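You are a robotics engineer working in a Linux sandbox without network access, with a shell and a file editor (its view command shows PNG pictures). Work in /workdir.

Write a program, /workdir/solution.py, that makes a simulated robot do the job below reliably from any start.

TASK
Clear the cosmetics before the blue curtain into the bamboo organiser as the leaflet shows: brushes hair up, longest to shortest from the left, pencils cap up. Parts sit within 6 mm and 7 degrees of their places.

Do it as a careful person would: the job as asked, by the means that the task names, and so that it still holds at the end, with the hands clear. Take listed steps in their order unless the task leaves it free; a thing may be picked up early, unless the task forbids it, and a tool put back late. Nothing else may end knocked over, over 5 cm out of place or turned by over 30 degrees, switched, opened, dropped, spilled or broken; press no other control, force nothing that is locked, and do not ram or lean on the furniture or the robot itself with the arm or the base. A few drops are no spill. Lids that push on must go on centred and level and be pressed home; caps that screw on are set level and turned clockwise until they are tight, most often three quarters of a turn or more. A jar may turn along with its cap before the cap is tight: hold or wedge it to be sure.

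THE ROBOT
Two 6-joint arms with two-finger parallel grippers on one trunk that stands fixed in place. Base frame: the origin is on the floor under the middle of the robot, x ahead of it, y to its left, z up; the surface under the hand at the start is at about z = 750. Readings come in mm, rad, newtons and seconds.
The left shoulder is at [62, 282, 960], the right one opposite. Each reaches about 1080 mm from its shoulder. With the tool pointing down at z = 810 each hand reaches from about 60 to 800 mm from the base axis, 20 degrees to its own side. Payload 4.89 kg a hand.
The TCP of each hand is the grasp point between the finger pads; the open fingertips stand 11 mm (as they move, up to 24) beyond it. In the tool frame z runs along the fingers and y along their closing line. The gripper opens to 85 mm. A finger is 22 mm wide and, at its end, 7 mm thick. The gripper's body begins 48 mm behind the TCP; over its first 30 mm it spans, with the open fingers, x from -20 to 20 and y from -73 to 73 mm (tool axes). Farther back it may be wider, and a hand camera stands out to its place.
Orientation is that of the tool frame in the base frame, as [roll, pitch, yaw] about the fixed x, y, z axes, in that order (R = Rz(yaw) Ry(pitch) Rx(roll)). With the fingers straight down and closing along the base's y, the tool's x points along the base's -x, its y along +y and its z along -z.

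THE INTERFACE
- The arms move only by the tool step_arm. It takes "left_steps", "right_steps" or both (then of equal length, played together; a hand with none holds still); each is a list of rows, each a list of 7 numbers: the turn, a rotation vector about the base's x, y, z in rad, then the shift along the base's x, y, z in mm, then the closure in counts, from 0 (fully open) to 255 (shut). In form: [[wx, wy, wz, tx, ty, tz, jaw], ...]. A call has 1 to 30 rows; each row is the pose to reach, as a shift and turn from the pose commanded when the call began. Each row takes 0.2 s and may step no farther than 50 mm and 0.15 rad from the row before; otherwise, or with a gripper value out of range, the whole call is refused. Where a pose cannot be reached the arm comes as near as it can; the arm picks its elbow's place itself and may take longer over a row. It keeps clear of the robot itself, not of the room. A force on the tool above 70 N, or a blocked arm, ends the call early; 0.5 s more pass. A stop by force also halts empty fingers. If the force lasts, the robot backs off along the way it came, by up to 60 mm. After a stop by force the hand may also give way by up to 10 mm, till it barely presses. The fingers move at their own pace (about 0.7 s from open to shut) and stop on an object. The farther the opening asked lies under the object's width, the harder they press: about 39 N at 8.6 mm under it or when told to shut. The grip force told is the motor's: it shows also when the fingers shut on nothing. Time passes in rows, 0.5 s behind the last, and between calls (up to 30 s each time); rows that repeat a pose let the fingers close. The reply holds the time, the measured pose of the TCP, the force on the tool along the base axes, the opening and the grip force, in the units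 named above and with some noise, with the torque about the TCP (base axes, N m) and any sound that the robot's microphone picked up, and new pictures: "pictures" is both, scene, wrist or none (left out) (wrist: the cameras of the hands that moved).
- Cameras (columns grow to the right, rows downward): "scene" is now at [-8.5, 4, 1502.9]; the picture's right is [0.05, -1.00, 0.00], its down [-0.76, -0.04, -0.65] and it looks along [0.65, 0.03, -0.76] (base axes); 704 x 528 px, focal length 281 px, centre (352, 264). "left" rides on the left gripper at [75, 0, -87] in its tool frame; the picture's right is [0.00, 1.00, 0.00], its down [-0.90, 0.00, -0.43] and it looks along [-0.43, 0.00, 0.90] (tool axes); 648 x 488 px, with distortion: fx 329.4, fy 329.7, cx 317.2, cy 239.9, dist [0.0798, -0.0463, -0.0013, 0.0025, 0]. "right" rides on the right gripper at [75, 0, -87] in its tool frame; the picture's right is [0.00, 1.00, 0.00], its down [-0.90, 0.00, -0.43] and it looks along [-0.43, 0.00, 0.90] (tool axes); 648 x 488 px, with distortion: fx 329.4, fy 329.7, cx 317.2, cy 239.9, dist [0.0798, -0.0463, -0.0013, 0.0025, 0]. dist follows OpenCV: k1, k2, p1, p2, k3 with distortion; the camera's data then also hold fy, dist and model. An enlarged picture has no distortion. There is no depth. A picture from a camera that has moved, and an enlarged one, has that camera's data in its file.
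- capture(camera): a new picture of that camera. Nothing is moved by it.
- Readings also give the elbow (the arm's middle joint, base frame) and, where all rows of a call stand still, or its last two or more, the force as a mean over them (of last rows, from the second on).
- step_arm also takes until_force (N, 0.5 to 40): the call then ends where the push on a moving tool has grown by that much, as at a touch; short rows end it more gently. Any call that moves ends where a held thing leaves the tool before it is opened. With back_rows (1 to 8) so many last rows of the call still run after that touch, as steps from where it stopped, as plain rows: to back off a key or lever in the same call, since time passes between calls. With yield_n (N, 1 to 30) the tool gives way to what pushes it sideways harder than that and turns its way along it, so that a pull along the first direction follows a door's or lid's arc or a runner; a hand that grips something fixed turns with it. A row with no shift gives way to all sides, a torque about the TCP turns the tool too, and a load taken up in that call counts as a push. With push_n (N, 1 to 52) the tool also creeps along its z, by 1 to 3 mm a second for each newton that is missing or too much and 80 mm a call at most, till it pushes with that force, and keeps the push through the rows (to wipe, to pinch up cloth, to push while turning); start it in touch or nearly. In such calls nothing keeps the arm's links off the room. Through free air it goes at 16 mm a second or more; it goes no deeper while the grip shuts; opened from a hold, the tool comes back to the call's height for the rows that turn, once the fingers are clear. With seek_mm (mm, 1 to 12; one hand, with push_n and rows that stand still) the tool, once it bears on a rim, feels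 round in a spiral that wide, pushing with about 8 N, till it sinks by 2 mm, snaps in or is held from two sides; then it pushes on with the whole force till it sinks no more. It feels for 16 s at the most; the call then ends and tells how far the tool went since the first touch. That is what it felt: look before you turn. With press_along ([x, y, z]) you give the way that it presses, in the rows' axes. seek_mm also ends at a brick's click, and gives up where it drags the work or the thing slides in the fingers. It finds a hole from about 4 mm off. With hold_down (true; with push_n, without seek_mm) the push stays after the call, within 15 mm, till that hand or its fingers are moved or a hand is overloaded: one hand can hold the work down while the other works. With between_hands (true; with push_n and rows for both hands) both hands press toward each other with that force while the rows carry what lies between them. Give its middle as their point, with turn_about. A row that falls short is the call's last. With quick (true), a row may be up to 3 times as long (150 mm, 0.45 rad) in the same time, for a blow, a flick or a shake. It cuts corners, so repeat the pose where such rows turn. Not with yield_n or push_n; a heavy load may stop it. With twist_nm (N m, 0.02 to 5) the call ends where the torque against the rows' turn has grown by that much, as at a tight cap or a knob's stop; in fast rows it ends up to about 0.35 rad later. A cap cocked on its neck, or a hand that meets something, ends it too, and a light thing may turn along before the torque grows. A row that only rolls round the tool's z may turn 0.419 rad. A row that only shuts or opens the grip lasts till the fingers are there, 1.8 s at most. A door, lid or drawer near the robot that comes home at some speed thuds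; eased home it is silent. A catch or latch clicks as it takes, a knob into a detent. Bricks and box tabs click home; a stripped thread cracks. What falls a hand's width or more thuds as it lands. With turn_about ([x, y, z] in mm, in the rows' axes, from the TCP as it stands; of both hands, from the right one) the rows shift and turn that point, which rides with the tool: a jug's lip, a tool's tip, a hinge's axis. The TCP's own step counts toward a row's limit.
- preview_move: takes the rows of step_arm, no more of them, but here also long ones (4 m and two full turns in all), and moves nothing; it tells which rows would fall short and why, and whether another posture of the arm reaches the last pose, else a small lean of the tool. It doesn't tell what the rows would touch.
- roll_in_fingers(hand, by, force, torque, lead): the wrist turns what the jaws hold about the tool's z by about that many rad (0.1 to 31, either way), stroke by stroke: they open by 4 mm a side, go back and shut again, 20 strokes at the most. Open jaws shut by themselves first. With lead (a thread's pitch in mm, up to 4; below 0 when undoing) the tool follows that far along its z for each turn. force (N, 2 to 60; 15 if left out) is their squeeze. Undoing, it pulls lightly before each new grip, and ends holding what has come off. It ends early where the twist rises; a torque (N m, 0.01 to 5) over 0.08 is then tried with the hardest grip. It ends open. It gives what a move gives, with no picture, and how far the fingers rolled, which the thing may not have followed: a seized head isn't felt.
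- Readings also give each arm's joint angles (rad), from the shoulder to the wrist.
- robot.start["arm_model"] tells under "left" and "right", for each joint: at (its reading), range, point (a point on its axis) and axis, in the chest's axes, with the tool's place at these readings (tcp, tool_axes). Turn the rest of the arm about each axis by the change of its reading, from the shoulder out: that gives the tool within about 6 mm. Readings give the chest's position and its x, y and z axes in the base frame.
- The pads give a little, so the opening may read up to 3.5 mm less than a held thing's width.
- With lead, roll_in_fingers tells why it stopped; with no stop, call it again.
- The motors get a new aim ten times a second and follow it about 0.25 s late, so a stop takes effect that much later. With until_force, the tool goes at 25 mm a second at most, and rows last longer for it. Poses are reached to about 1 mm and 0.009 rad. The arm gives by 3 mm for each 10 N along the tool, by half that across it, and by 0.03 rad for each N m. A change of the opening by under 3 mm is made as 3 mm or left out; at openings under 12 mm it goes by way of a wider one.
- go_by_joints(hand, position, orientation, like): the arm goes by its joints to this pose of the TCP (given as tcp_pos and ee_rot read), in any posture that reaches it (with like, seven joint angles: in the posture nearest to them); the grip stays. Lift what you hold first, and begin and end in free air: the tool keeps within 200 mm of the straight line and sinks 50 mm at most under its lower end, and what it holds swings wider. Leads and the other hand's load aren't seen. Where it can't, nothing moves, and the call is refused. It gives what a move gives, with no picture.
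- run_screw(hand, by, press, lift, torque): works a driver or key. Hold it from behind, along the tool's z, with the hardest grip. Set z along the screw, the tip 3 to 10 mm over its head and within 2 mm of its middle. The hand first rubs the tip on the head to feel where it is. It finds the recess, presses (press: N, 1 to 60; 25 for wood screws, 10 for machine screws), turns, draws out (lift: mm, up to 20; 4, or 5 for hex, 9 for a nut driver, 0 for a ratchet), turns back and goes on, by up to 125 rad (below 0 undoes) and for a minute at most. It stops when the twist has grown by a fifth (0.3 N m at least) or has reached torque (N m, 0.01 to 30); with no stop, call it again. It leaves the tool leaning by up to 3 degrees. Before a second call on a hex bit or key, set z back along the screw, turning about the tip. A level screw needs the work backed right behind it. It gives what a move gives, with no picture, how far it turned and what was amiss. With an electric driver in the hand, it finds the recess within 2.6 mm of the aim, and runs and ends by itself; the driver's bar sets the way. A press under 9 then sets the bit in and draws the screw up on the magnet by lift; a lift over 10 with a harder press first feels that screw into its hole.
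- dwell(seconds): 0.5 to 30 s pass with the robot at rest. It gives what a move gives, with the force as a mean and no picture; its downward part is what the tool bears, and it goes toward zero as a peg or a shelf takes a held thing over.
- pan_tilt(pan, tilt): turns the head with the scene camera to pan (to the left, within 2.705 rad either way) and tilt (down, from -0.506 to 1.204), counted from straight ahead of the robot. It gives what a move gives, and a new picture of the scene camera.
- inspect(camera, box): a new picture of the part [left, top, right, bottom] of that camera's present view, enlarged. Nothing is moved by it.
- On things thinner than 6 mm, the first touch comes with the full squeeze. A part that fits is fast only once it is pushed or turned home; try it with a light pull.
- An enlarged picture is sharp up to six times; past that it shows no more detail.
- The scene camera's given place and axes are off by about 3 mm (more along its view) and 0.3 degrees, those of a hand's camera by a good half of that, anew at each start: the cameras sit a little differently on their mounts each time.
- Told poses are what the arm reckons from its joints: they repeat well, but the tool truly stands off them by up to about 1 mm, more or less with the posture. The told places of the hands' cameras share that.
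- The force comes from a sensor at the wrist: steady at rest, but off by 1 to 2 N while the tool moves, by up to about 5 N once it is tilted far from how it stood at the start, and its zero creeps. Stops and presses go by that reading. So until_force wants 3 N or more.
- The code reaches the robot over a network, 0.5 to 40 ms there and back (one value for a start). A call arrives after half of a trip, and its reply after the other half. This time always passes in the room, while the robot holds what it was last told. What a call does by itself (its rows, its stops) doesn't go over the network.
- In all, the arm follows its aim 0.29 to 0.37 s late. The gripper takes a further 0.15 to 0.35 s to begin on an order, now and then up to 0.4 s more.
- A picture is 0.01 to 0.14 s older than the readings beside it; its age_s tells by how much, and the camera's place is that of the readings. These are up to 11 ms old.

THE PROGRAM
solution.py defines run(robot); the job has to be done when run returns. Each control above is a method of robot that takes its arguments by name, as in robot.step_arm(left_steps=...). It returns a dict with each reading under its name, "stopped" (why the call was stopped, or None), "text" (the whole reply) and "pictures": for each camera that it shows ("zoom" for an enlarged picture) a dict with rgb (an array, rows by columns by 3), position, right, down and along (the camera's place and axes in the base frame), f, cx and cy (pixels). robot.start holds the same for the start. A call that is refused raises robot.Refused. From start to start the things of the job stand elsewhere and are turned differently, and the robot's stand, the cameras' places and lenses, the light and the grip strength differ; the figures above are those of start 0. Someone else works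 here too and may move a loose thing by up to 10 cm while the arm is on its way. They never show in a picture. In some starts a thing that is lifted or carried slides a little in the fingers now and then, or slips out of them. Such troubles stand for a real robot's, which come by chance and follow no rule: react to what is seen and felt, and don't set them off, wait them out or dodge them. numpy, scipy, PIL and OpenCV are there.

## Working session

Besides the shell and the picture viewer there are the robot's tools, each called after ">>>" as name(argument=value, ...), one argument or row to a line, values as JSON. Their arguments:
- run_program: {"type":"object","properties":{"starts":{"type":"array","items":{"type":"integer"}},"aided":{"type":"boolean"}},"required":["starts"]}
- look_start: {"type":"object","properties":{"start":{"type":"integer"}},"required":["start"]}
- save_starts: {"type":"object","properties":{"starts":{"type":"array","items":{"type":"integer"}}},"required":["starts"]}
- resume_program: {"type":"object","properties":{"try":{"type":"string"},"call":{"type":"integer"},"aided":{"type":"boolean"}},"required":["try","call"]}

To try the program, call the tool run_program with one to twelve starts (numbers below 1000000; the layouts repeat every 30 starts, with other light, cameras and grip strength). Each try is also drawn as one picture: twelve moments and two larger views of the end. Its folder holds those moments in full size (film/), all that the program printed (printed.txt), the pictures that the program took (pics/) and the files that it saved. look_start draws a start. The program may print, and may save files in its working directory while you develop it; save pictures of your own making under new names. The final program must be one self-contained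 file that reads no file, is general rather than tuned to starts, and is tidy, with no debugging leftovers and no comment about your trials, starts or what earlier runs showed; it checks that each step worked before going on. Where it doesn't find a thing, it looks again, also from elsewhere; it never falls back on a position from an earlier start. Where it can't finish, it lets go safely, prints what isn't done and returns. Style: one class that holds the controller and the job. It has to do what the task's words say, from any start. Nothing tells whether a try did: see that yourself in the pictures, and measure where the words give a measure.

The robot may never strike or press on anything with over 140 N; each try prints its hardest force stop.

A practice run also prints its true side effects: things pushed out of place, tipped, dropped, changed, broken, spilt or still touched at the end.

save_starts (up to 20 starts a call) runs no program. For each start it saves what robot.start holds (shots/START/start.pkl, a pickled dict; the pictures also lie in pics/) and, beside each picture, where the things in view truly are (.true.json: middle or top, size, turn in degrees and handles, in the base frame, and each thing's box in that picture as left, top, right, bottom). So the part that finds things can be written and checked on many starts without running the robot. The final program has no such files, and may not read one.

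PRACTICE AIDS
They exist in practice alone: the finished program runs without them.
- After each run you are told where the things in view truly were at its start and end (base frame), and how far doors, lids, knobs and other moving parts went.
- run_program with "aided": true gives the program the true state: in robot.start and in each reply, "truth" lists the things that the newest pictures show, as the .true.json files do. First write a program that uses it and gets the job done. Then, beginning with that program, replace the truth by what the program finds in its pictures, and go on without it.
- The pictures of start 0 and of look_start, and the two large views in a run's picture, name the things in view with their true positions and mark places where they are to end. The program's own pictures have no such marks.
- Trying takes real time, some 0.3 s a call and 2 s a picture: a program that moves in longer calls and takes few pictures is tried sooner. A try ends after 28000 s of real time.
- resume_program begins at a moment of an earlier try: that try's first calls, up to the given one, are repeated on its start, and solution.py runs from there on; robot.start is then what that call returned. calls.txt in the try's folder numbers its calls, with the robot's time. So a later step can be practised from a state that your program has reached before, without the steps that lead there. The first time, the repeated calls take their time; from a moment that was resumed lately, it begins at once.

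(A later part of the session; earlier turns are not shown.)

```bash
cd /workdir; cat src/k_handle.py
```

```text
    # ------------------------------------------------------------ handling

    def holds(self, side, thing):
        """Whether the fingers are shut on the part of the thing that they are meant to hold."""
        return max(0.85 * girth(thing) - 5, 1) < self.width(side) < girth(thing) + 3

    def is_empty(self, side):
        """Whether the fingers shut on nothing."""
        self.set_gap(side, 0)
        return self.width(side) < 1

    def height_over(self, side, tool):
        return self.tool(side)[2, 3] - tool[2, 3]

    def rise(self, side, height):
        return self.glide(side, shifted(self.tool(side), height * UP), step=25)

    def aim(self, thing, grip):
        """Takes a last look from above the grip. Returns the tool pose to grip at, or None."""
        side = grip.side
        above = shifted(grip.tool, look_height(thing) * UP)
        wide = 85 if clearance(side, above, 85, self.obstacles())[0] > 3 else grip.gap
        if not self.travel(side, above, gap=wide):
            return None
        if abs(self.width(side) - wide) > 4:
            self.set_gap(side, wide)
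        view = self.view(side)
        if thing.tall and thing.measured:  # this look is from the side: it can only confirm the place
            at, score, _ = fit_resting(self.masked(view, thing), thing, thing.pose, 8, False)
            thing.measured = score > PRESENT and near(at, thing.pose, 5, 0.1)
        else:
            thing.measured = self.measure(side, view, thing)
        if not thing.measured:
            return None
        self.drop_absent(view, [other for other in self.loose() if other is not thing
                                and np.linalg.norm(middle(other) - grip.tool[:3, 3]) < 170])
        tool = grip_options(thing, thing.pose, grip.to_stand)[0][grip.index]
        room = clearance(side, tool, grip.gap, self.obstacles(thing)[1:], lifts=(0, 25, 60))[0]
        return tool if near(tool, grip.tool, 10, 0.17) and room > -0.5 and not self.doubtful else None

    def grasp(self, thing, grip):
        """Takes a thing into the hand. Returns whether it is held."""
        side, tool = grip.side, self.aim(thing, grip)
        if tool is None:
            return False
        height = self.height_over(side, tool)
        self.glide(side, shifted(tool, height * UP), gap=grip.gap)
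        self.set_gap(side, grip.gap)
        free = not self.feel_down(side, shifted(tool, 3 * thing.lies * UP), 4.5, 4.0)
        if free and thing.lies:  # the fingertips find the table and stay just off it
            self.feel_down(side, shifted(tool, -4 * UP), 0.8)
            free = self.height_over(side, tool) < 1.5
            self.rise(side, 0.8)
        if free:
            self.set_gap(side, 0)
            if self.holds(side, thing):
                thing.held, thing.pose, thing.stowed = np.linalg.inv(tool) @ thing.pose, None, False
                return True
            self.set_gap(side, grip.gap)
        self.rise(side, height)
        thing.measured, self.doubtful = False, True
        return False

    def let_go(self, side, thing, gap):
        """Opens the fingers on a thing that rests, and notes where it was left."""
        thing.pose, thing.held = self.tool(side) @ thing.held, None
        self.set_gap(side, gap)

    def lay_down(self, thing, grip, spot):
        """Sets the held thing down at a free spot."""
        side, held, there = grip.side, thing.held, False
        for _ in range(4):
            if not self.holds(side, thing):
                if self.is_empty(side):
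                    return self.lose(thing)
                if thing.held is held:  # it has slid down and hangs by a thinner part
                    sag = thing.length - thing.grip[0] + 20
                    thing.held, there = held @ pose((0, 0, -sag)), False
                    self.rise(side, sag)
            there = there or self.travel(side, shifted(spot @ np.linalg.inv(thing.held), 20 * UP), thing)
        tool = spot @ np.linalg.inv(held)
        foot = shifted(self.tool(side), -self.height_over(side, tool) * UP)
        if not self.feel_down(side, shifted(foot, 5 * UP), 2.5, 4.0):
            self.feel_down(side, shifted(foot, -5 * UP), 0.8)
        self.rise(side, 0.6)
        thing.measured = abs(self.height_over(side, tool)) < 3 and not thing.tall
        self.let_go(side, thing, grip.gap)
        self.rise(side, 60)
        thing.pose = spot
        if not there:
            self.lose(thing)

    def put_aside(self, thing, grip):
        """Sets the held thing down where there is room to take it up afresh."""
        origin, solids = grip.tool @ thing.held, self.obstacles(thing)
        spots = np.array(self.free_spots(thing, origin, solids) + [origin])
        index = next(self.open_spots(grip, spots @ np.linalg.inv(thing.held), solids), -1)
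        self.lay_down(thing, grip, spots[index])

    def look_at_hole(self, thing):
        """Checks from above a hole that the organiser has not moved, or follows it if by little."""
        view = self.view('left')
        hide_thing(view, thing, self.tool('left') @ thing.held)
        site, _, support = fit_organiser([self.masked(view, organiser=False)], self.site,
                                         (1, 1, 0, 0.004), 0, (3, 2, 1.5))
        if support > 0.4 and not near(site, self.site, 2, 0.015):
            self.move_site(site)
        self.site_known = support > 0.2
        return self.site_known

    def insert(self, thing):
        """Lowers the held thing into its hole and lets go. Returns whether it got there."""
        tool, rim = self.seating(thing, thing.held, self.obstacles(thing))[0], thing.depth
        grip = np.linalg.inv(self.site) @ tool
        if not (self.travel('left', shifted(tool, (rim + 18) * UP), thing) and self.look_at_hole(thing)):
            return False
        for nudge in NUDGES:
            tool = shifted(self.site @ grip, nudge)
            if not (self.holds('left', thing) and self.glide('left', shifted(tool, (rim + 12) * UP), step=6)):
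                return False
            for height, step, force in (rim - 6, 1.2, 4.0), (min(rim - 7, 7), 4.0, 7.0), (-8, 0.8, 3.0):
                if self.feel_down('left', shifted(tool, height * UP), step, force):
                    break
            if self.height_over('left', tool) < 0.55 * rim and self.holds('left', thing):
                self.let_go('left', thing, opening(thing, True))
                return True
            self.glide('left', shifted(tool, (rim + 12) * UP), step=10)
        self.site_known = False
        return False

    def withdraw(self, thing):
        """Draws the open hand back from a thing in its hole, and checks how it stands there."""
        self.glide('left', drawn_back(thing, self.tool('left')), step=12)
        thing.stowed, front, foot = True, self.view('left'), self.seat(thing)[:3, 3]
        if not self.stands_in_hole(thing, front):
            self.check_holes([thing])
        elif thing.lean and self.travel('left', tool_pose(foot + (-45, -100, 220), 1.0, 0.5)):
            aside = self.zoom('left', self.view('left'), surroundings(thing, thing.pose))
            at, score, _ = fit_leaning(self.masked(aside, thing), thing, thing.pose, foot - front.eye)
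            thing.pose = at if score > PRESENT else thing.pose
        if thing.stowed and thing.nozzle:
            thing.measured = False
            self.examine(thing)
            thing.stowed = thing.stowed and thing.pose[:3, 0] @ self.seat(thing)[:3, 0] > np.cos(0.07)

    def lift_out(self, thing, held):
        """Takes a brush out of its hole by the grip that set it there. Returns whether it did."""
        tool, gap, height = thing.pose @ np.linalg.inv(held), opening(thing, True), thing.depth + 18
        room = clearance('left', tool, gap, self.obstacles(thing), lifts=(0, height / 2, height))[0]
        if room < -1.5 or not self.travel('left', drawn_back(thing, tool), gap=gap):
            return False
        if self.feel_down('left', tool, 4.0, 4.0):
            self.glide('left', drawn_back(thing, tool), step=12)
            return False
        self.set_gap('left', 0)
        thing.held, thing.pose, thing.stowed = held, None, False
        self.glide('left', shifted(tool, height * UP), step=8)
        return True

    def set_in(self, thing, grip):
        """Sets the held thing into its hole, and a brush anew while it comes to lean too far."""
        held = thing.held
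        for leniency in 1.0, 1.1, 1.15, 1.2, 1.3, np.inf:
            if not self.insert(thing):
                return self.put_aside(thing, grip)
            self.withdraw(thing)
            if not (thing.stowed and thing.lean and np.arccos(thing.pose[2, 2]) > leniency * thing.lean
                    and self.lift_out(thing, held)):
                return

    def stow(self, thing):
        """Gets one thing into its hole, clearing the way to it if need be."""
        self.failed, self.leeway, thing.decoys = {'left': [], 'right': []}, 0, []
        for _ in range(12):
            if thing.stowed or not (self.site_known or self.measure_organiser()):
                return
            if not self.locate(thing):
                return
            move = self.next_move(thing)
            if not move:
                self.leeway = 25
                move = self.next_move(thing)
            if not move:
                return
            load, grip, spot = move[:3]
            if not self.grasp(load, grip):
                self.failed[grip.side].append(grip.tool)
            elif spot is None:
                self.set_in(load, grip)
            else:
                self.lay_down(load, grip, spot)

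    def let_down(self):
        """Lowers whatever a hand still holds until it rests, and lets go of it."""
        for side in SIDES:
            if self.gap[side] == 0 and not self.is_empty(side):
                self.feel_down(side, shifted(self.tool(side), (TABLE - self.tool(side)[2, 3]) * UP), 2.0)
                self.set_gap(side, min(self.width(side) + 14, 85))
                self.rise(side, 60)

    def work(self):
        """Does the job, going over it once more if the last look finds something amiss."""
        try:
            for _ in range(2):
                for _, tier in itertools.groupby(self.things, lambda thing: thing.depth):
                    for thing in list(tier) * 2:
                        self.stow(thing)
                if self.site_known:
                    self.check_holes([thing for thing in self.things if thing.stowed])
                if all(thing.stowed for thing in self.things):
                    break
        except self.robot.Refused as refusal:
            print('The robot refused a move:', refusal)
            self.let_down()
        self.park('right', 'left')
        left = [thing.name for thing in self.things if not thing.stowed]
        print('Not done: ' + ', '.join(left) if left else 'All is in the organiser.')


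def run(robot):
    Tidier(robot).work()
```

```bash
cd /workdir; cat src/b_geom.py src/ca_see.py
```

```text
# ---------------------------------------------------------------- geometry

def unit(v):
    return v / np.maximum(np.linalg.norm(v, axis=-1, keepdims=True), 1e-9)


def wrap(angle):
    return (angle + np.pi) % (2 * np.pi) - np.pi


def pose(place=(0, 0, 0), turn=(0, 0, 0)):
    """The pose with this origin, turned by this rotation vector."""
    matrix = np.eye(4)
    matrix[:3, :3] = cv2.Rodrigues(np.array(turn, float))[0]
    matrix[:3, 3] = place
    return matrix


def spin(angle):
    return pose(turn=(0, 0, angle))


def flat_poses(rows):
    """Poses for rows of x, y and yaw."""
    poses = np.tile(np.eye(4), (len(rows), 1, 1))
    poses[:, :3, :3] = Rotation.from_rotvec(rows[:, 2:] * UP).as_matrix()
    poses[:, :2, 3] = rows[:, :2]
    return poses


def shifted(matrix, by):
    moved = matrix.copy()
    moved[..., :3, 3] += by
    return moved


def carry(matrix, points):
    """Points given in the frame of one or many poses, in the outer frame."""
    return np.asarray(points) @ np.swapaxes(matrix[..., :3, :3], -1, -2) + (
        matrix[..., None, :3, 3] if np.ndim(points) > 1 else matrix[..., :3, 3])


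def near(poses, other, distance, angle):
    """Whether one or many poses lie within this distance and angle of another."""
    return ((np.linalg.norm(poses[..., :3, 3] - other[:3, 3], axis=-1) < distance)
            & ((poses[..., :3, :3] * other[:3, :3]).sum((-1, -2)) > 1 + 2 * np.cos(angle)))


def tool_pose(place, yaw, tilt=0.0):
    """Fingers down, then tilted toward the yaw's direction; the camera rides behind."""
    return pose(place, (0, 0, yaw)) @ pose(turn=(0, np.pi - tilt, 0))


def radius_at(thing, s):
    ends = [0] + [part[0] for part in thing.parts]
    knots = np.ravel([(low + 0.01, high) for low, high in zip(ends, ends[1:])])
    return np.interp(s, knots, np.ravel([part[1:3] for part in thing.parts]))


def resting_pose(thing, x, y, yaw):
    """The pose of a thing that lies or stands on the table with its middle at x, y."""
    if not thing.lies:
        return pose((x, y, TABLE), (0, 0, yaw))
    foot, top = thing.rest
    lean = np.pi / 2 - np.arcsin((top - foot) / thing.length)
    return (pose((x, y, TABLE + (foot + top) / 2), (0, 0, yaw)) @ pose(turn=(0, lean, 0))
            @ pose((0, 0, -thing.length / 2)))


def middle(thing, at=None):
    return carry(thing.pose if at is None else at, (0, 0, thing.length / 2))


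def heading(thing, at):
    """The yaw of a resting thing."""
    return np.arctan2(*at[1::-1, 2 if thing.lies else 0])


def surroundings(thing, at):
    """The corners of a box that holds a thing with room to spare."""
    wide = 42 if thing.nozzle else 10 + max(max(part[1:3]) for part in thing.parts)
    return carry(at, list(itertools.product((-wide, wide), (-wide, wide), (-6, thing.length + 6))))


# ---------------------------------------------------------------- pictures

def project(view, points):
    """Pixel positions (array indices) of points in the base frame."""
    local = (points - view.eye) @ view.axes
    depth = np.maximum(local[..., 2], np.hypot(local[..., 0], local[..., 1]) / 6 + 1e-3)
    x, y = local[..., 0] / depth, local[..., 1] / depth
    k1, k2, p1, p2, k3 = view.dist
    r = np.minimum(x * x + y * y, 2.0)
    gain = 1 + r * (k1 + r * (k2 + r * k3))
    u = x * gain + 2 * p1 * x * y + p2 * (r + 2 * x * x)
    v = y * gain + 2 * p2 * x * y + p1 * (r + 2 * y * y)
    return np.stack([u * view.fx + view.cx - 0.5, v * view.fy + view.cy - 0.5], -1)


def sample(image, pixels):
    """The image's values at these pixel positions, zero outside it."""
    flat = pixels.reshape(-1, 2).astype(np.float32)
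    padded = np.concatenate([flat, np.zeros((-len(flat) % 1024, 2), np.float32)])
    values = cv2.remap(image, padded.reshape(-1, 1024, 2), None, cv2.INTER_LINEAR)
    return values.reshape(len(padded), -1)[:len(flat)].reshape(pixels.shape[:-1] + image.shape[2:])


def make_view(picture):
    """A picture with its camera, its edges, and a mask of what is not hidden."""
    rgb = picture['rgb'].astype(np.float32)
    log = np.log(cv2.GaussianBlur(rgb, (0, 0), 0.8) + 12)
    gx, gy = (cv2.Sobel(log, -1, *order) / 8 for order in ((1, 0), (0, 1)))
    return SimpleNamespace(
        eye=np.array(picture['position']),
        axes=np.column_stack([picture['right'], picture['down'], picture['along']]),
        fx=picture['f'], fy=picture.get('fy') or picture['f'], cx=picture['cx'], cy=picture['cy'],
        dist=np.zeros(5) if picture.get('dist') is None else picture['dist'],
        log=log, free=np.ones(rgb.shape[:2], np.float32),
        edges=np.dstack([(gx * gx).mean(2), (gx * gy).mean(2), (gy * gy).mean(2)]))


def remounted(view, mount):
    """The view with its camera shifted and turned in its own axes."""
    return SimpleNamespace(**vars(view) | dict(
        eye=view.eye + view.axes @ mount[:3], axes=view.axes @ pose(turn=mount[3:])[:3, :3]))


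def hide(view, points):
    """Marks the part of the picture that something with these corners covers."""
    if ((points - view.eye) @ view.axes[:, 2] > 5).any():
        pixels = np.clip(project(view, points), -4000, 4000).astype(np.int32)
        hull = cv2.convexHull(pixels)
        cv2.fillConvexPoly(view.free, hull, 0)
        cv2.polylines(view.free, [hull], True, 0, 3)


def hide_thing(view, thing, at):
    hide(view, carry(at, thing.mesh[0][:, ::4].reshape(-1, 3)))


def hide_organiser(view, site):
    for low, high, top in TIERS:
        hide(view, carry(site, list(itertools.product(*zip((*low, TABLE), (*high, top))))))


def hide_hand(view, tool, gap):
    balls = placed_balls(tool[None], hand_balls(gap))[0]
    depths = (balls[:, :3] - view.eye) @ view.axes[:, 2]
    for pixel, depth, radius in zip(project(view, balls[:, :3]), depths, balls[:, 3]):
        if depth > 45:
            cv2.circle(view.free, (int(pixel[0]), int(pixel[1])), int(view.fx * radius / depth) + 2, 0, -1)


def section(thing, radius):
    """The outline of a thing's cross-section where it has this radius."""
    angles = np.linspace(0, 2 * np.pi, 48, endpoint=False)
    ring = np.column_stack([np.cos(angles), np.sin(angles)])
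    if thing.square and radius > 0.7 * thing.parts[0][1]:
        ring /= (ring ** 8).sum(1, keepdims=True) ** (1 / 8)
    if radius > thing.parts[0][2]:
        ring *= 1 + thing.lobes * np.cos(3 * angles)[:, None]
    return radius * ring


def mesh(thing):
    """A thing's visible surface as rings of points, and which of the rings show as lines."""
    knots, tints, low = [(0.0, 0.0)], [], 0.0
    for high, r_low, r_high, tint in thing.looks:
        for knot in (low, r_low), (high, r_high):
            if knot != knots[-1]:
                knots.append(knot)
                tints.append(tint)
        low = high
    knots.append((low, 0.0))
    tints.append(tints[-1])
    ways = unit(np.diff(knots, axis=0))
    lines = ((ways[1:] * ways[:-1]).sum(1) < 0.6) | (np.array(tints[1:]) != np.array(tints[:-1]))
    return np.array([np.column_stack([section(thing, r), np.full(48, s)]) for s, r in knots]), lines


def outline(thing, eye):
    """The edges that a thing shows to an eye in its own frame: middles and vectors."""
    rings, lines = thing.mesh
    onward = np.roll(rings, -1, 1)
    normals = np.cross(onward[:-1] - rings[1:], onward[1:] - rings[:-1])
    faces = (normals * (eye - rings[1:])).sum(-1) > 0
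    across = (faces[1:] != faces[:-1]) | (faces[1:] & lines[:, None])
    pieces = [np.stack([rings[1:-1], onward[1:-1]], 2)[across][::2 if thing.lies else 1]]
    for k, j in zip(*np.nonzero(faces != np.roll(faces, 1, 1))):
        count = int(np.linalg.norm(rings[k + 1, j] - rings[k, j]) / 4) + 2
        line = np.linspace(rings[k, j], rings[k + 1, j], count)
        pieces.append(np.stack([line[:-1], line[1:]], 1))
    pieces = np.concatenate(pieces)
    points = pieces.mean(1)
    seen = (points[:, 2] > (thing.depth if thing.stowed else -1)) & (points[:, 2] < thing.firm + 0.1)
    for ring in rings[1:-1]:
        share = (ring[0, 2] - points[:, 2]) / (eye[2] - points[:, 2] + 1e-6)
        crossing = points[:, :2] + share[:, None] * (eye[:2] - points[:, :2])
        inner = np.linalg.norm(ring[:, :2], axis=1).min()
        seen &= (share < 1e-3) | (share > 1) | (np.linalg.norm(crossing, axis=1) > inner - 0.3)
    return points[seen], (pieces[:, 1] - pieces[:, 0])[seen]


def edge_scores(view, thing, poses):
    """For each pose, how well the thing's outline lies on edges (0 to 1); the share in view."""
    centre = poses[len(poses) // 2]
    points, vectors = outline(thing, carry(np.linalg.inv(centre), view.eye))
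    along = project(view, carry(centre, points + vectors / 2)) - project(
        view, carry(centre, points - vectors / 2))
    weights = np.linalg.norm(along, axis=1)
    tx, ty = unit(along).T
    pixels = project(view, carry(poses, points))
    edges = sample(view.edges, pixels)
    across = (edges * np.column_stack([ty * ty, -2 * tx * ty, tx * tx])).sum(-1)
    strength = np.sqrt(np.maximum(2 * across - edges[..., 0] - edges[..., 2], 0))
    free = sample(view.free, pixels)
    seen = free[len(poses) // 2] @ weights
    evidence = (strength / (strength + 0.06) - PRESENT) * free  # what is hidden tells nothing
    return PRESENT + evidence @ weights / max(seen, 0.2 * weights.sum()), seen / weights.sum()


def fit_outline(view, thing, pose_of, *stages):
    """Searches the parameters of pose_of (in mm), within the spans of one stage after the other.

    Returns the pose with the best outline, its score and the share of the outline in view.
    """
    reach = np.max(stages, 0).astype(float)
    best = np.zeros(len(reach))
    step = max(1.3 * np.linalg.norm(middle(thing, pose_of(best[None])[0]) - view.eye) / view.fx, 0.55)
    rounds = [(np.array(spans), step) for spans in stages]
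    for spans, step in rounds + [(np.minimum(reach, step), step / 2), (np.minimum(reach, step / 3), step / 6)]:
        axes = [step * np.arange(-count, count + 1) for count in np.ceil(spans / step - 1e-6)]
        trials = best + np.array(list(itertools.product(*axes)))
        scores, share = edge_scores(view, thing, pose_of(trials))
        pick = np.argmax(scores - 0.01 * ((trials / (reach + 1e-6)) ** 2).sum(1))
        best = trials[pick]
    return pose_of(best[None])[0], scores[pick], share


class Thing:
    """One of the cosmetics: its row of THINGS, and what is known of it now."""

    square, lobes, turns, slant = False, 0.0, 0, ()
    rest = seam = ferrule = nozzle = lean = None

    @property
    def tall(self):
        return self.length > 100 and not self.lies

    def __init__(self, name):
        self.name, self.looks = name, THINGS[name]['parts']
        vars(self).update(THINGS[name])
        self.length, self.lies, self.mesh = self.parts[-1][0], self.rest is not None, mesh(self)
        self.firm = self.looks[-2 if 'brush' in name else -1][0]  # where a brush's hair begins
        self.depth = self.hole[2] - FLOOR
        self.pose = None  # where it rests, if that is known
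        self.held = None  # its pose in the tool frame while it is carried
        self.measured = False  # whether a hand's camera has made out its place and turn
        self.stowed = False
        self.decoys = []  # places where something else was taken for it


def tint_maps(view, grid):
    """For each tint, how well each pixel matches it (0 to 1); grid holds points of the table."""
    red, green, blue = cv2.split(view.log)
    features = np.dstack([(red + green + blue) / 3, red - green, blue - green,
                          red - green + 0.4 * (blue - green)])
    points = grid[::4, ::4].reshape(-1, 3)
    pixels = project(view, points)
    shown = sample(view.free, pixels) > 0.99
    if shown.sum() < 30:
        return None
    features -= np.median(sample(features, pixels[shown]), 0)
    maps, softness = {}, np.array([0.35, 0.09, 0.09, 0.1], np.float32)
    for tint, ranges in TINTS.items():
        low, high = np.array(ranges, np.float32).T
        maps[tint] = (1 - np.maximum(low - features, features - high).clip(0) / softness).clip(0).prod(2)
    per_mm = view.fx / np.median(np.linalg.norm(points[shown] - view.eye, axis=1))
    thin, wide, broad = (2 * int(half * per_mm) + 3 for half in (1.6, 3.5, 16))
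    light = cv2.morphologyEx(features[..., 0] * view.free, cv2.MORPH_OPEN, np.ones((thin, thin)))
    around = cv2.medianBlur((128 + 80 * light.clip(-1.5, 0.3)).astype(np.uint8), broad)
    unshaded = 0.3 + 0.7 * cv2.erode(view.free, np.ones((wide, wide)))
    maps['black'] = (((around.astype(np.float32) - 128) / 80 - light) / 0.45).clip(0, 1) * unshaded
    return maps


def probes(thing):
    """Points on and beside a thing, its x toward the eye, each with a tint and a weight."""
    found, low = [], 0.0

    def slice_at(s, r, tint, weight):
        if thing.lies:
            found.append(((0, 0, s), tint, weight))
        else:
            found.extend(((r * np.cos(a), r * np.sin(a), s), tint, weight / 3) for a in (-1, 0, 1))
        beside = 1.3 * r + 3 if thing.lies else r + 5 + 4 * thing.square
        found.extend(((0, y, s), tint, -weight / (2 if thing.lies else 4)) for y in (beside, -beside))

    for high, r_low, r_high, tint in thing.looks:
        count = max(2, round((high - low) / 8))
        for share in (np.arange(count) + 0.5) / count if tint else ():
            slice_at(low + share * (high - low), r_low + share * (r_high - r_low), tint, 1.0)
        low = high
    first, last = thing.looks[0], thing.looks[-1]
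    if thing.lies:
        for beyond in (5, 10):
            slice_at(-beyond, first[1], first[3], -1.0)
            slice_at(low + beyond, last[2], last[3], -1.0 if last[3] else 0)
    else:
        for a in (-0.7, 0, 0.7):
            way = np.array([np.cos(a), np.sin(a), 0])
            found += [(way * (first[1] + 6), first[3], -0.5), (low * UP - way * (last[2] + 7), last[3], -0.4),
                      (low * UP - way * last[2] * 0.7, last[3], 0.7)]
    groups = {}
    for point, tint, weight in found:
        if tint:
            groups.setdefault(tint, []).append((np.array(point, float), weight))
    return groups


def blend(scores, groups):
    """One score from those of a thing's tints; a thing must show all of them."""
    sizes = {tint: sum(w for point, w in marks if w >= 0.6 or 0.3 < w < 0.4) for tint, marks in groups.items()}
    total = sum(np.sqrt(size) for size in sizes.values())
    return np.exp(sum(np.log(np.clip(scores[tint] / size, 0.1, 1)) * float(np.sqrt(size) / total)
                      for tint, size in sizes.items()))


def search_table(view, maps, thing, grid):
    """The places on a grid of table points (2 mm apart) that look most like the thing."""
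    groups = probes(thing)
    rows, columns = grid.shape[:2]
    best, yaws = np.zeros((rows, columns), np.float32), np.zeros((rows, columns))
    if thing.lies:
        pixels = project(view, grid + UP * np.mean(thing.rest))
        plans = {tint: np.pad(sample(cv2.GaussianBlur(maps[tint] * view.free, (0, 0), 1), pixels), 60)
                 for tint in groups}
        for yaw in np.arange(0, np.pi if thing.seam else 2 * np.pi, 4.0 / thing.length):
            at = resting_pose(thing, 0, 0, yaw)
            scores = {tint: np.zeros_like(best) for tint in groups}
            for tint, marks in groups.items():
                for point, weight in marks:
                    i, j = np.rint(carry(at, point)[:2] / 2).astype(int) + 60
                    scores[tint] += weight * plans[tint][i:i + rows, j:j + columns]
            score = blend(scores, groups)
            score[:int(abs(np.cos(yaw)) * thing.length / 6) + 2] = 0  # it would hang over the edge
            yaws[score > best] = yaw
            best = np.maximum(best, score)
    else:
        toward = unit((view.eye - grid) * (1, 1, 0))
        aside = np.cross(UP, toward)
        seen = {tint: maps[tint] * view.free for tint in groups}
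        best = blend({tint: sum(w * sample(seen[tint], project(view, grid + x * toward + y * aside + z * UP))
                                for (x, y, z), w in marks) for tint, marks in groups.items()}, groups)
    peaks = []
    for _ in range(6):
        i, j = np.unravel_index(best.argmax(), best.shape)
        at = resting_pose(thing, *grid[i, j, :2], yaws[i, j])
        if best[i, j] < 0.25:
            break
        peaks.append((float(best[i, j]), at))
        local = carry(np.linalg.inv(at), grid)
        best[(np.hypot(local[..., 0] * (not thing.lies), local[..., 1]) < (8 if thing.lies else 25))
             & (np.abs(local[..., 2] - thing.length / 2) < thing.length / 2 + 5)] = 0
    return peaks


def scan_table(views, thing, grid):
    """Where on a grid of table points a standing thing's outline fits best, and how well."""
    best = 0.0, None
    for i, j in itertools.product(*(range(0, count, 17) for count in grid.shape[:2])):
        points = grid[i:i + 17, j:j + 17].reshape(-1, 3)
        poses = shifted(np.tile(np.eye(4), (len(points), 1, 1)), points)
        fits = (edge_scores(view, thing, poses) for view in views)
        evidence = sum((scores - PRESENT) * share for scores, share in fits)
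        for decoy in thing.decoys:
            evidence[np.linalg.norm(middle(thing, poses) - decoy, axis=1) < 12] = 0
        if evidence.max() > best[0]:
            best = evidence.max(), poses[evidence.argmax()]
    return best


def skin(view, thing, at, along, radius):
    """The pixels of the side of a stick that faces the camera: rows across it, columns along it."""
    toward = unit(carry(np.linalg.inv(at), view.eye) * (1, 1, 0))
    angles = np.linspace(-0.9, 0.9, 19)[:, None]
    arc = radius * (np.cos(angles) * toward + np.sin(angles) * np.cross(UP, toward))
    return project(view, carry(at, arc[:, None] + along[:, None] * UP))


def ferrule_shift(view, thing, at, reach):
    """How far beyond its place in this pose a black brush's bright ferrule begins; 0 if unseen."""
    shifts = np.arange(-reach - 20, reach + 20, 0.25)
    pixels = skin(view, thing, at, thing.ferrule + shifts, radius_at(thing, thing.ferrule))
    light = sample(view.log, pixels).mean((0, 2))
    steps = sum(np.convolve(light, np.repeat((1, -1), count) / count, 'same') for count in (12, 80))
    steps *= (np.abs(shifts) < reach) * (sample(view.free, pixels).mean(0) > 0.5)
    return shifts[steps.argmax()] if steps.max() > 0.8 else 0.0


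def ferrule_width(view, thing, at):
    """The width of the bright band where a black brush has its ferrule; 0 if there is none."""
    across = np.arange(-6.4, 6.5, 0.2)
    points = [[(0, y, thing.ferrule + s) for s in range(19, 31)] for y in across]
    light = np.median(sample(view.log, project(view, carry(at, points))).mean(2), 1)
    left, right = np.array_split(np.gradient(cv2.blur(light, (1, 3))[:, 0]), 2)
    bright = light[np.abs(across) < 1.5].mean() - min(light[0], light[-1]) > 0.5
    return 0.2 * (len(left) - left.argmax() + right.argmin()) * bright


def fit_resting(view, thing, at, span, any_turn=True):
    """Refines the pose of a thing on the table. Returns it, its score and the share in view."""
    centre, way = middle(thing, at), unit(at[:3, 2 if thing.lies else 0] * (1, 1, 0))
    lever = thing.length / 2 if thing.lies else 3.0 if thing.lobes else 12.0

    def pose_of(rows):
        turns = flat_poses(rows / lever)
        along = turns[:, :3, :3] @ way if thing.lies else way
        turns[:, :3, 3] = centre + rows[:, :1] * along + rows[:, 1:2] * np.cross(UP, way)
        return turns @ shifted(at, -centre)

    if thing.ferrule:
        at = fit_outline(view, thing, pose_of, (0, span, span))[0]
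        way = unit(at[:3, 2] * (1, 1, 0))
        at = shifted(at, way * ferrule_shift(view, thing, at, 5 * span))
        centre = middle(thing, at)
        return fit_outline(view, thing, pose_of, (0, 1.5, 1.5))
    if thing.lies:
        return fit_outline(view, thing, pose_of, (0, span, span), (2.5 * span, 0, 0), (1, 1, 1))
    if not (thing.lobes or thing.square):
        return fit_outline(view, thing, pose_of, (span, span, 0))
    if not any_turn:
        return fit_outline(view, thing, pose_of, (span, span, 0), (1, 1, 1))
    turn = 1.05 if thing.lobes else 0.8
    return fit_outline(view, thing, pose_of, (span, span, 0), (2.5, 2.5, turn * lever), (1, 1, 1))


def fit_leaning(view, thing, at, way=None):
    """Refines the pose of a thing in its hole; a stick may lean along a way, else across the view."""
    if not thing.lies:
        return fit_resting(view, thing, at, 2.5, False)
    way = np.cross(UP, view.eye - at[:3, 3]) if way is None else way
    way, height = unit(way * (1, 1, 0)), (thing.depth + thing.firm) / 2

    def pose_of(rows):  # the shift of the part that shows, and that of the foot
        leans = shifted(np.tile(at, (len(rows), 1, 1)), rows[:, 1:] / 0.4 * way)
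        turns = (rows[:, :1] - rows[:, 1:] / 0.4) / height * np.cross(UP, way)
        leans[:, :3, :3] = Rotation.from_rotvec(turns).as_matrix() @ at[:3, :3]
        return leans

    return fit_outline(view, thing, pose_of, (0.14 * height, 0), (2, 3.5 if thing.lean else 0))


def overlap(thing, at, other, other_at):
    """Whether two things at these poses would largely take up the same room."""
    shares = [np.mean(slack(placed_balls(a_at[None], thing_balls(a))[0][:, None],
                            thing_solids(b, b_at, 0)) < -1)
              for a, a_at, b, b_at in ((thing, at, other, other_at), (other, other_at, thing, at))]
    return max(shares) > 0.3


def reversed_pose(thing, at):
    """A lying thing's pose, end for end."""
    return resting_pose(thing, *middle(thing, at)[:2], heading(thing, at) + np.pi)


def candidates(view, maps, thing, grid):
    """Yields poses at which a picture may show the thing, each with its quality."""
    for match, at in search_table(view, maps, thing, grid):
        if all(np.linalg.norm(middle(thing, at) - decoy) > 12 for decoy in thing.decoys):
            fits = [fit_resting(view, thing, at, 4)]
            if thing.lies and not thing.seam and len(probes(thing)) == 1:
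                fits.append(fit_resting(view, thing, reversed_pose(thing, at), 5))
            at, score, share = max(fits, key=lambda fit: fit[1])
            yield thing, at, np.sqrt(match * min(share + 0.15, 1)) * score


def identify(views, group, grid):
    """The likeliest poses of these things in some pictures, no two on the same spot."""
    tinted, choices = [(view, tint_maps(view, grid)) for view in views], []
    for thing in group:
        found = [one for view, maps in tinted if maps for one in candidates(view, maps, thing, grid)]
        found.sort(key=lambda one: -one[2])
        choices.append([one for one in found[:4] if one[2] > LIKELY] + [None])
    clashes = {(id(a), id(b)) for ones, others in itertools.combinations(choices, 2)
               for a in ones[:-1] for b in others[:-1] if overlap(*a[:2], *b[:2])}
    picks = ([one for one in pick if one] for pick in itertools.product(*choices))
    return max((pick for pick in picks
                if not any((id(a), id(b)) in clashes for a, b in itertools.combinations(pick, 2))),
               key=lambda pick: sum(one[2] - LIKELY for one in pick))


def cap_evidence(view, thing, at):
    """Above 0 where a pencil's print lies toward this pose's foot and its seam toward the top."""
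    along = np.linspace(0, thing.length, 4 * int(thing.length) + 1)
    strip = sample(view.log, skin(view, thing, at, along, thing.parts[0][1])).mean(2)
    strip = cv2.GaussianBlur(strip, (0, 0), 1.2)
    busy = np.abs(np.gradient(strip, axis=1)).mean(0)
    groove = np.median(cv2.blur(strip, (15, 1)) - strip, 0)
    printed, seam = np.abs(along / thing.length - 0.3) < 0.11, np.abs(along - thing.seam) < 2
    print_ratio = np.log(np.median(busy[printed]) / np.median(busy[printed[::-1]]))
    if abs(print_ratio) > 0.5:
        return print_ratio
    return 10 * (groove[seam].max() - groove[seam[::-1]].max())


def nozzle_turn(view, thing, at):
    """The turn about its axis that lays a pump bottle's nozzle on the white streak, or None."""
    reach, height = thing.nozzle
    turns = np.arange(-np.pi, np.pi, 0.01)
    poses = at @ flat_poses(turns[:, None] * UP)
    lines = [[(x, y, height - 2.5 * (x / reach) ** 3) for x in np.linspace(15, reach - 2, 10)]
             for y in (-1.5, 0, 1.5, -4.5, 4.5)]
    pixels = project(view, carry(poses, np.reshape(lines, (-1, 3)))).reshape(len(turns), 5, -1, 2)
    reds, free = sample(view.log[..., 0], pixels), sample(view.free, pixels) > 0.99
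    contrast = np.minimum(reds[:, :3].mean(1)[:, None] - reds[:, 3:], 0.8).mean(1) * free.all(1)
    scores = contrast.mean(1)
    peak = turns[scores.argmax()]
    top = (scores - 0.8 * scores.max()).clip(0) * (np.abs(wrap(turns - peak)) < 0.2)
    return peak + top @ wrap(turns - peak) / top.sum() if scores.max() > 0.3 else None


def turned_right(view, thing, at):
    """A resting thing's pose with its cap, nozzle or front the right way round, or None."""
    if thing.seam:
        evidence = cap_evidence(view, thing, at)
        return None if abs(evidence) < 0.1 else at if evidence > 0 else reversed_pose(thing, at)
    if thing.nozzle:
        turn = nozzle_turn(view, thing, at)
        return None if turn is None else at @ spin(turn)
    if thing.square:
        return at @ spin(-np.pi / 2 * np.round(heading(thing, at) / (np.pi / 2)))
    return at
```

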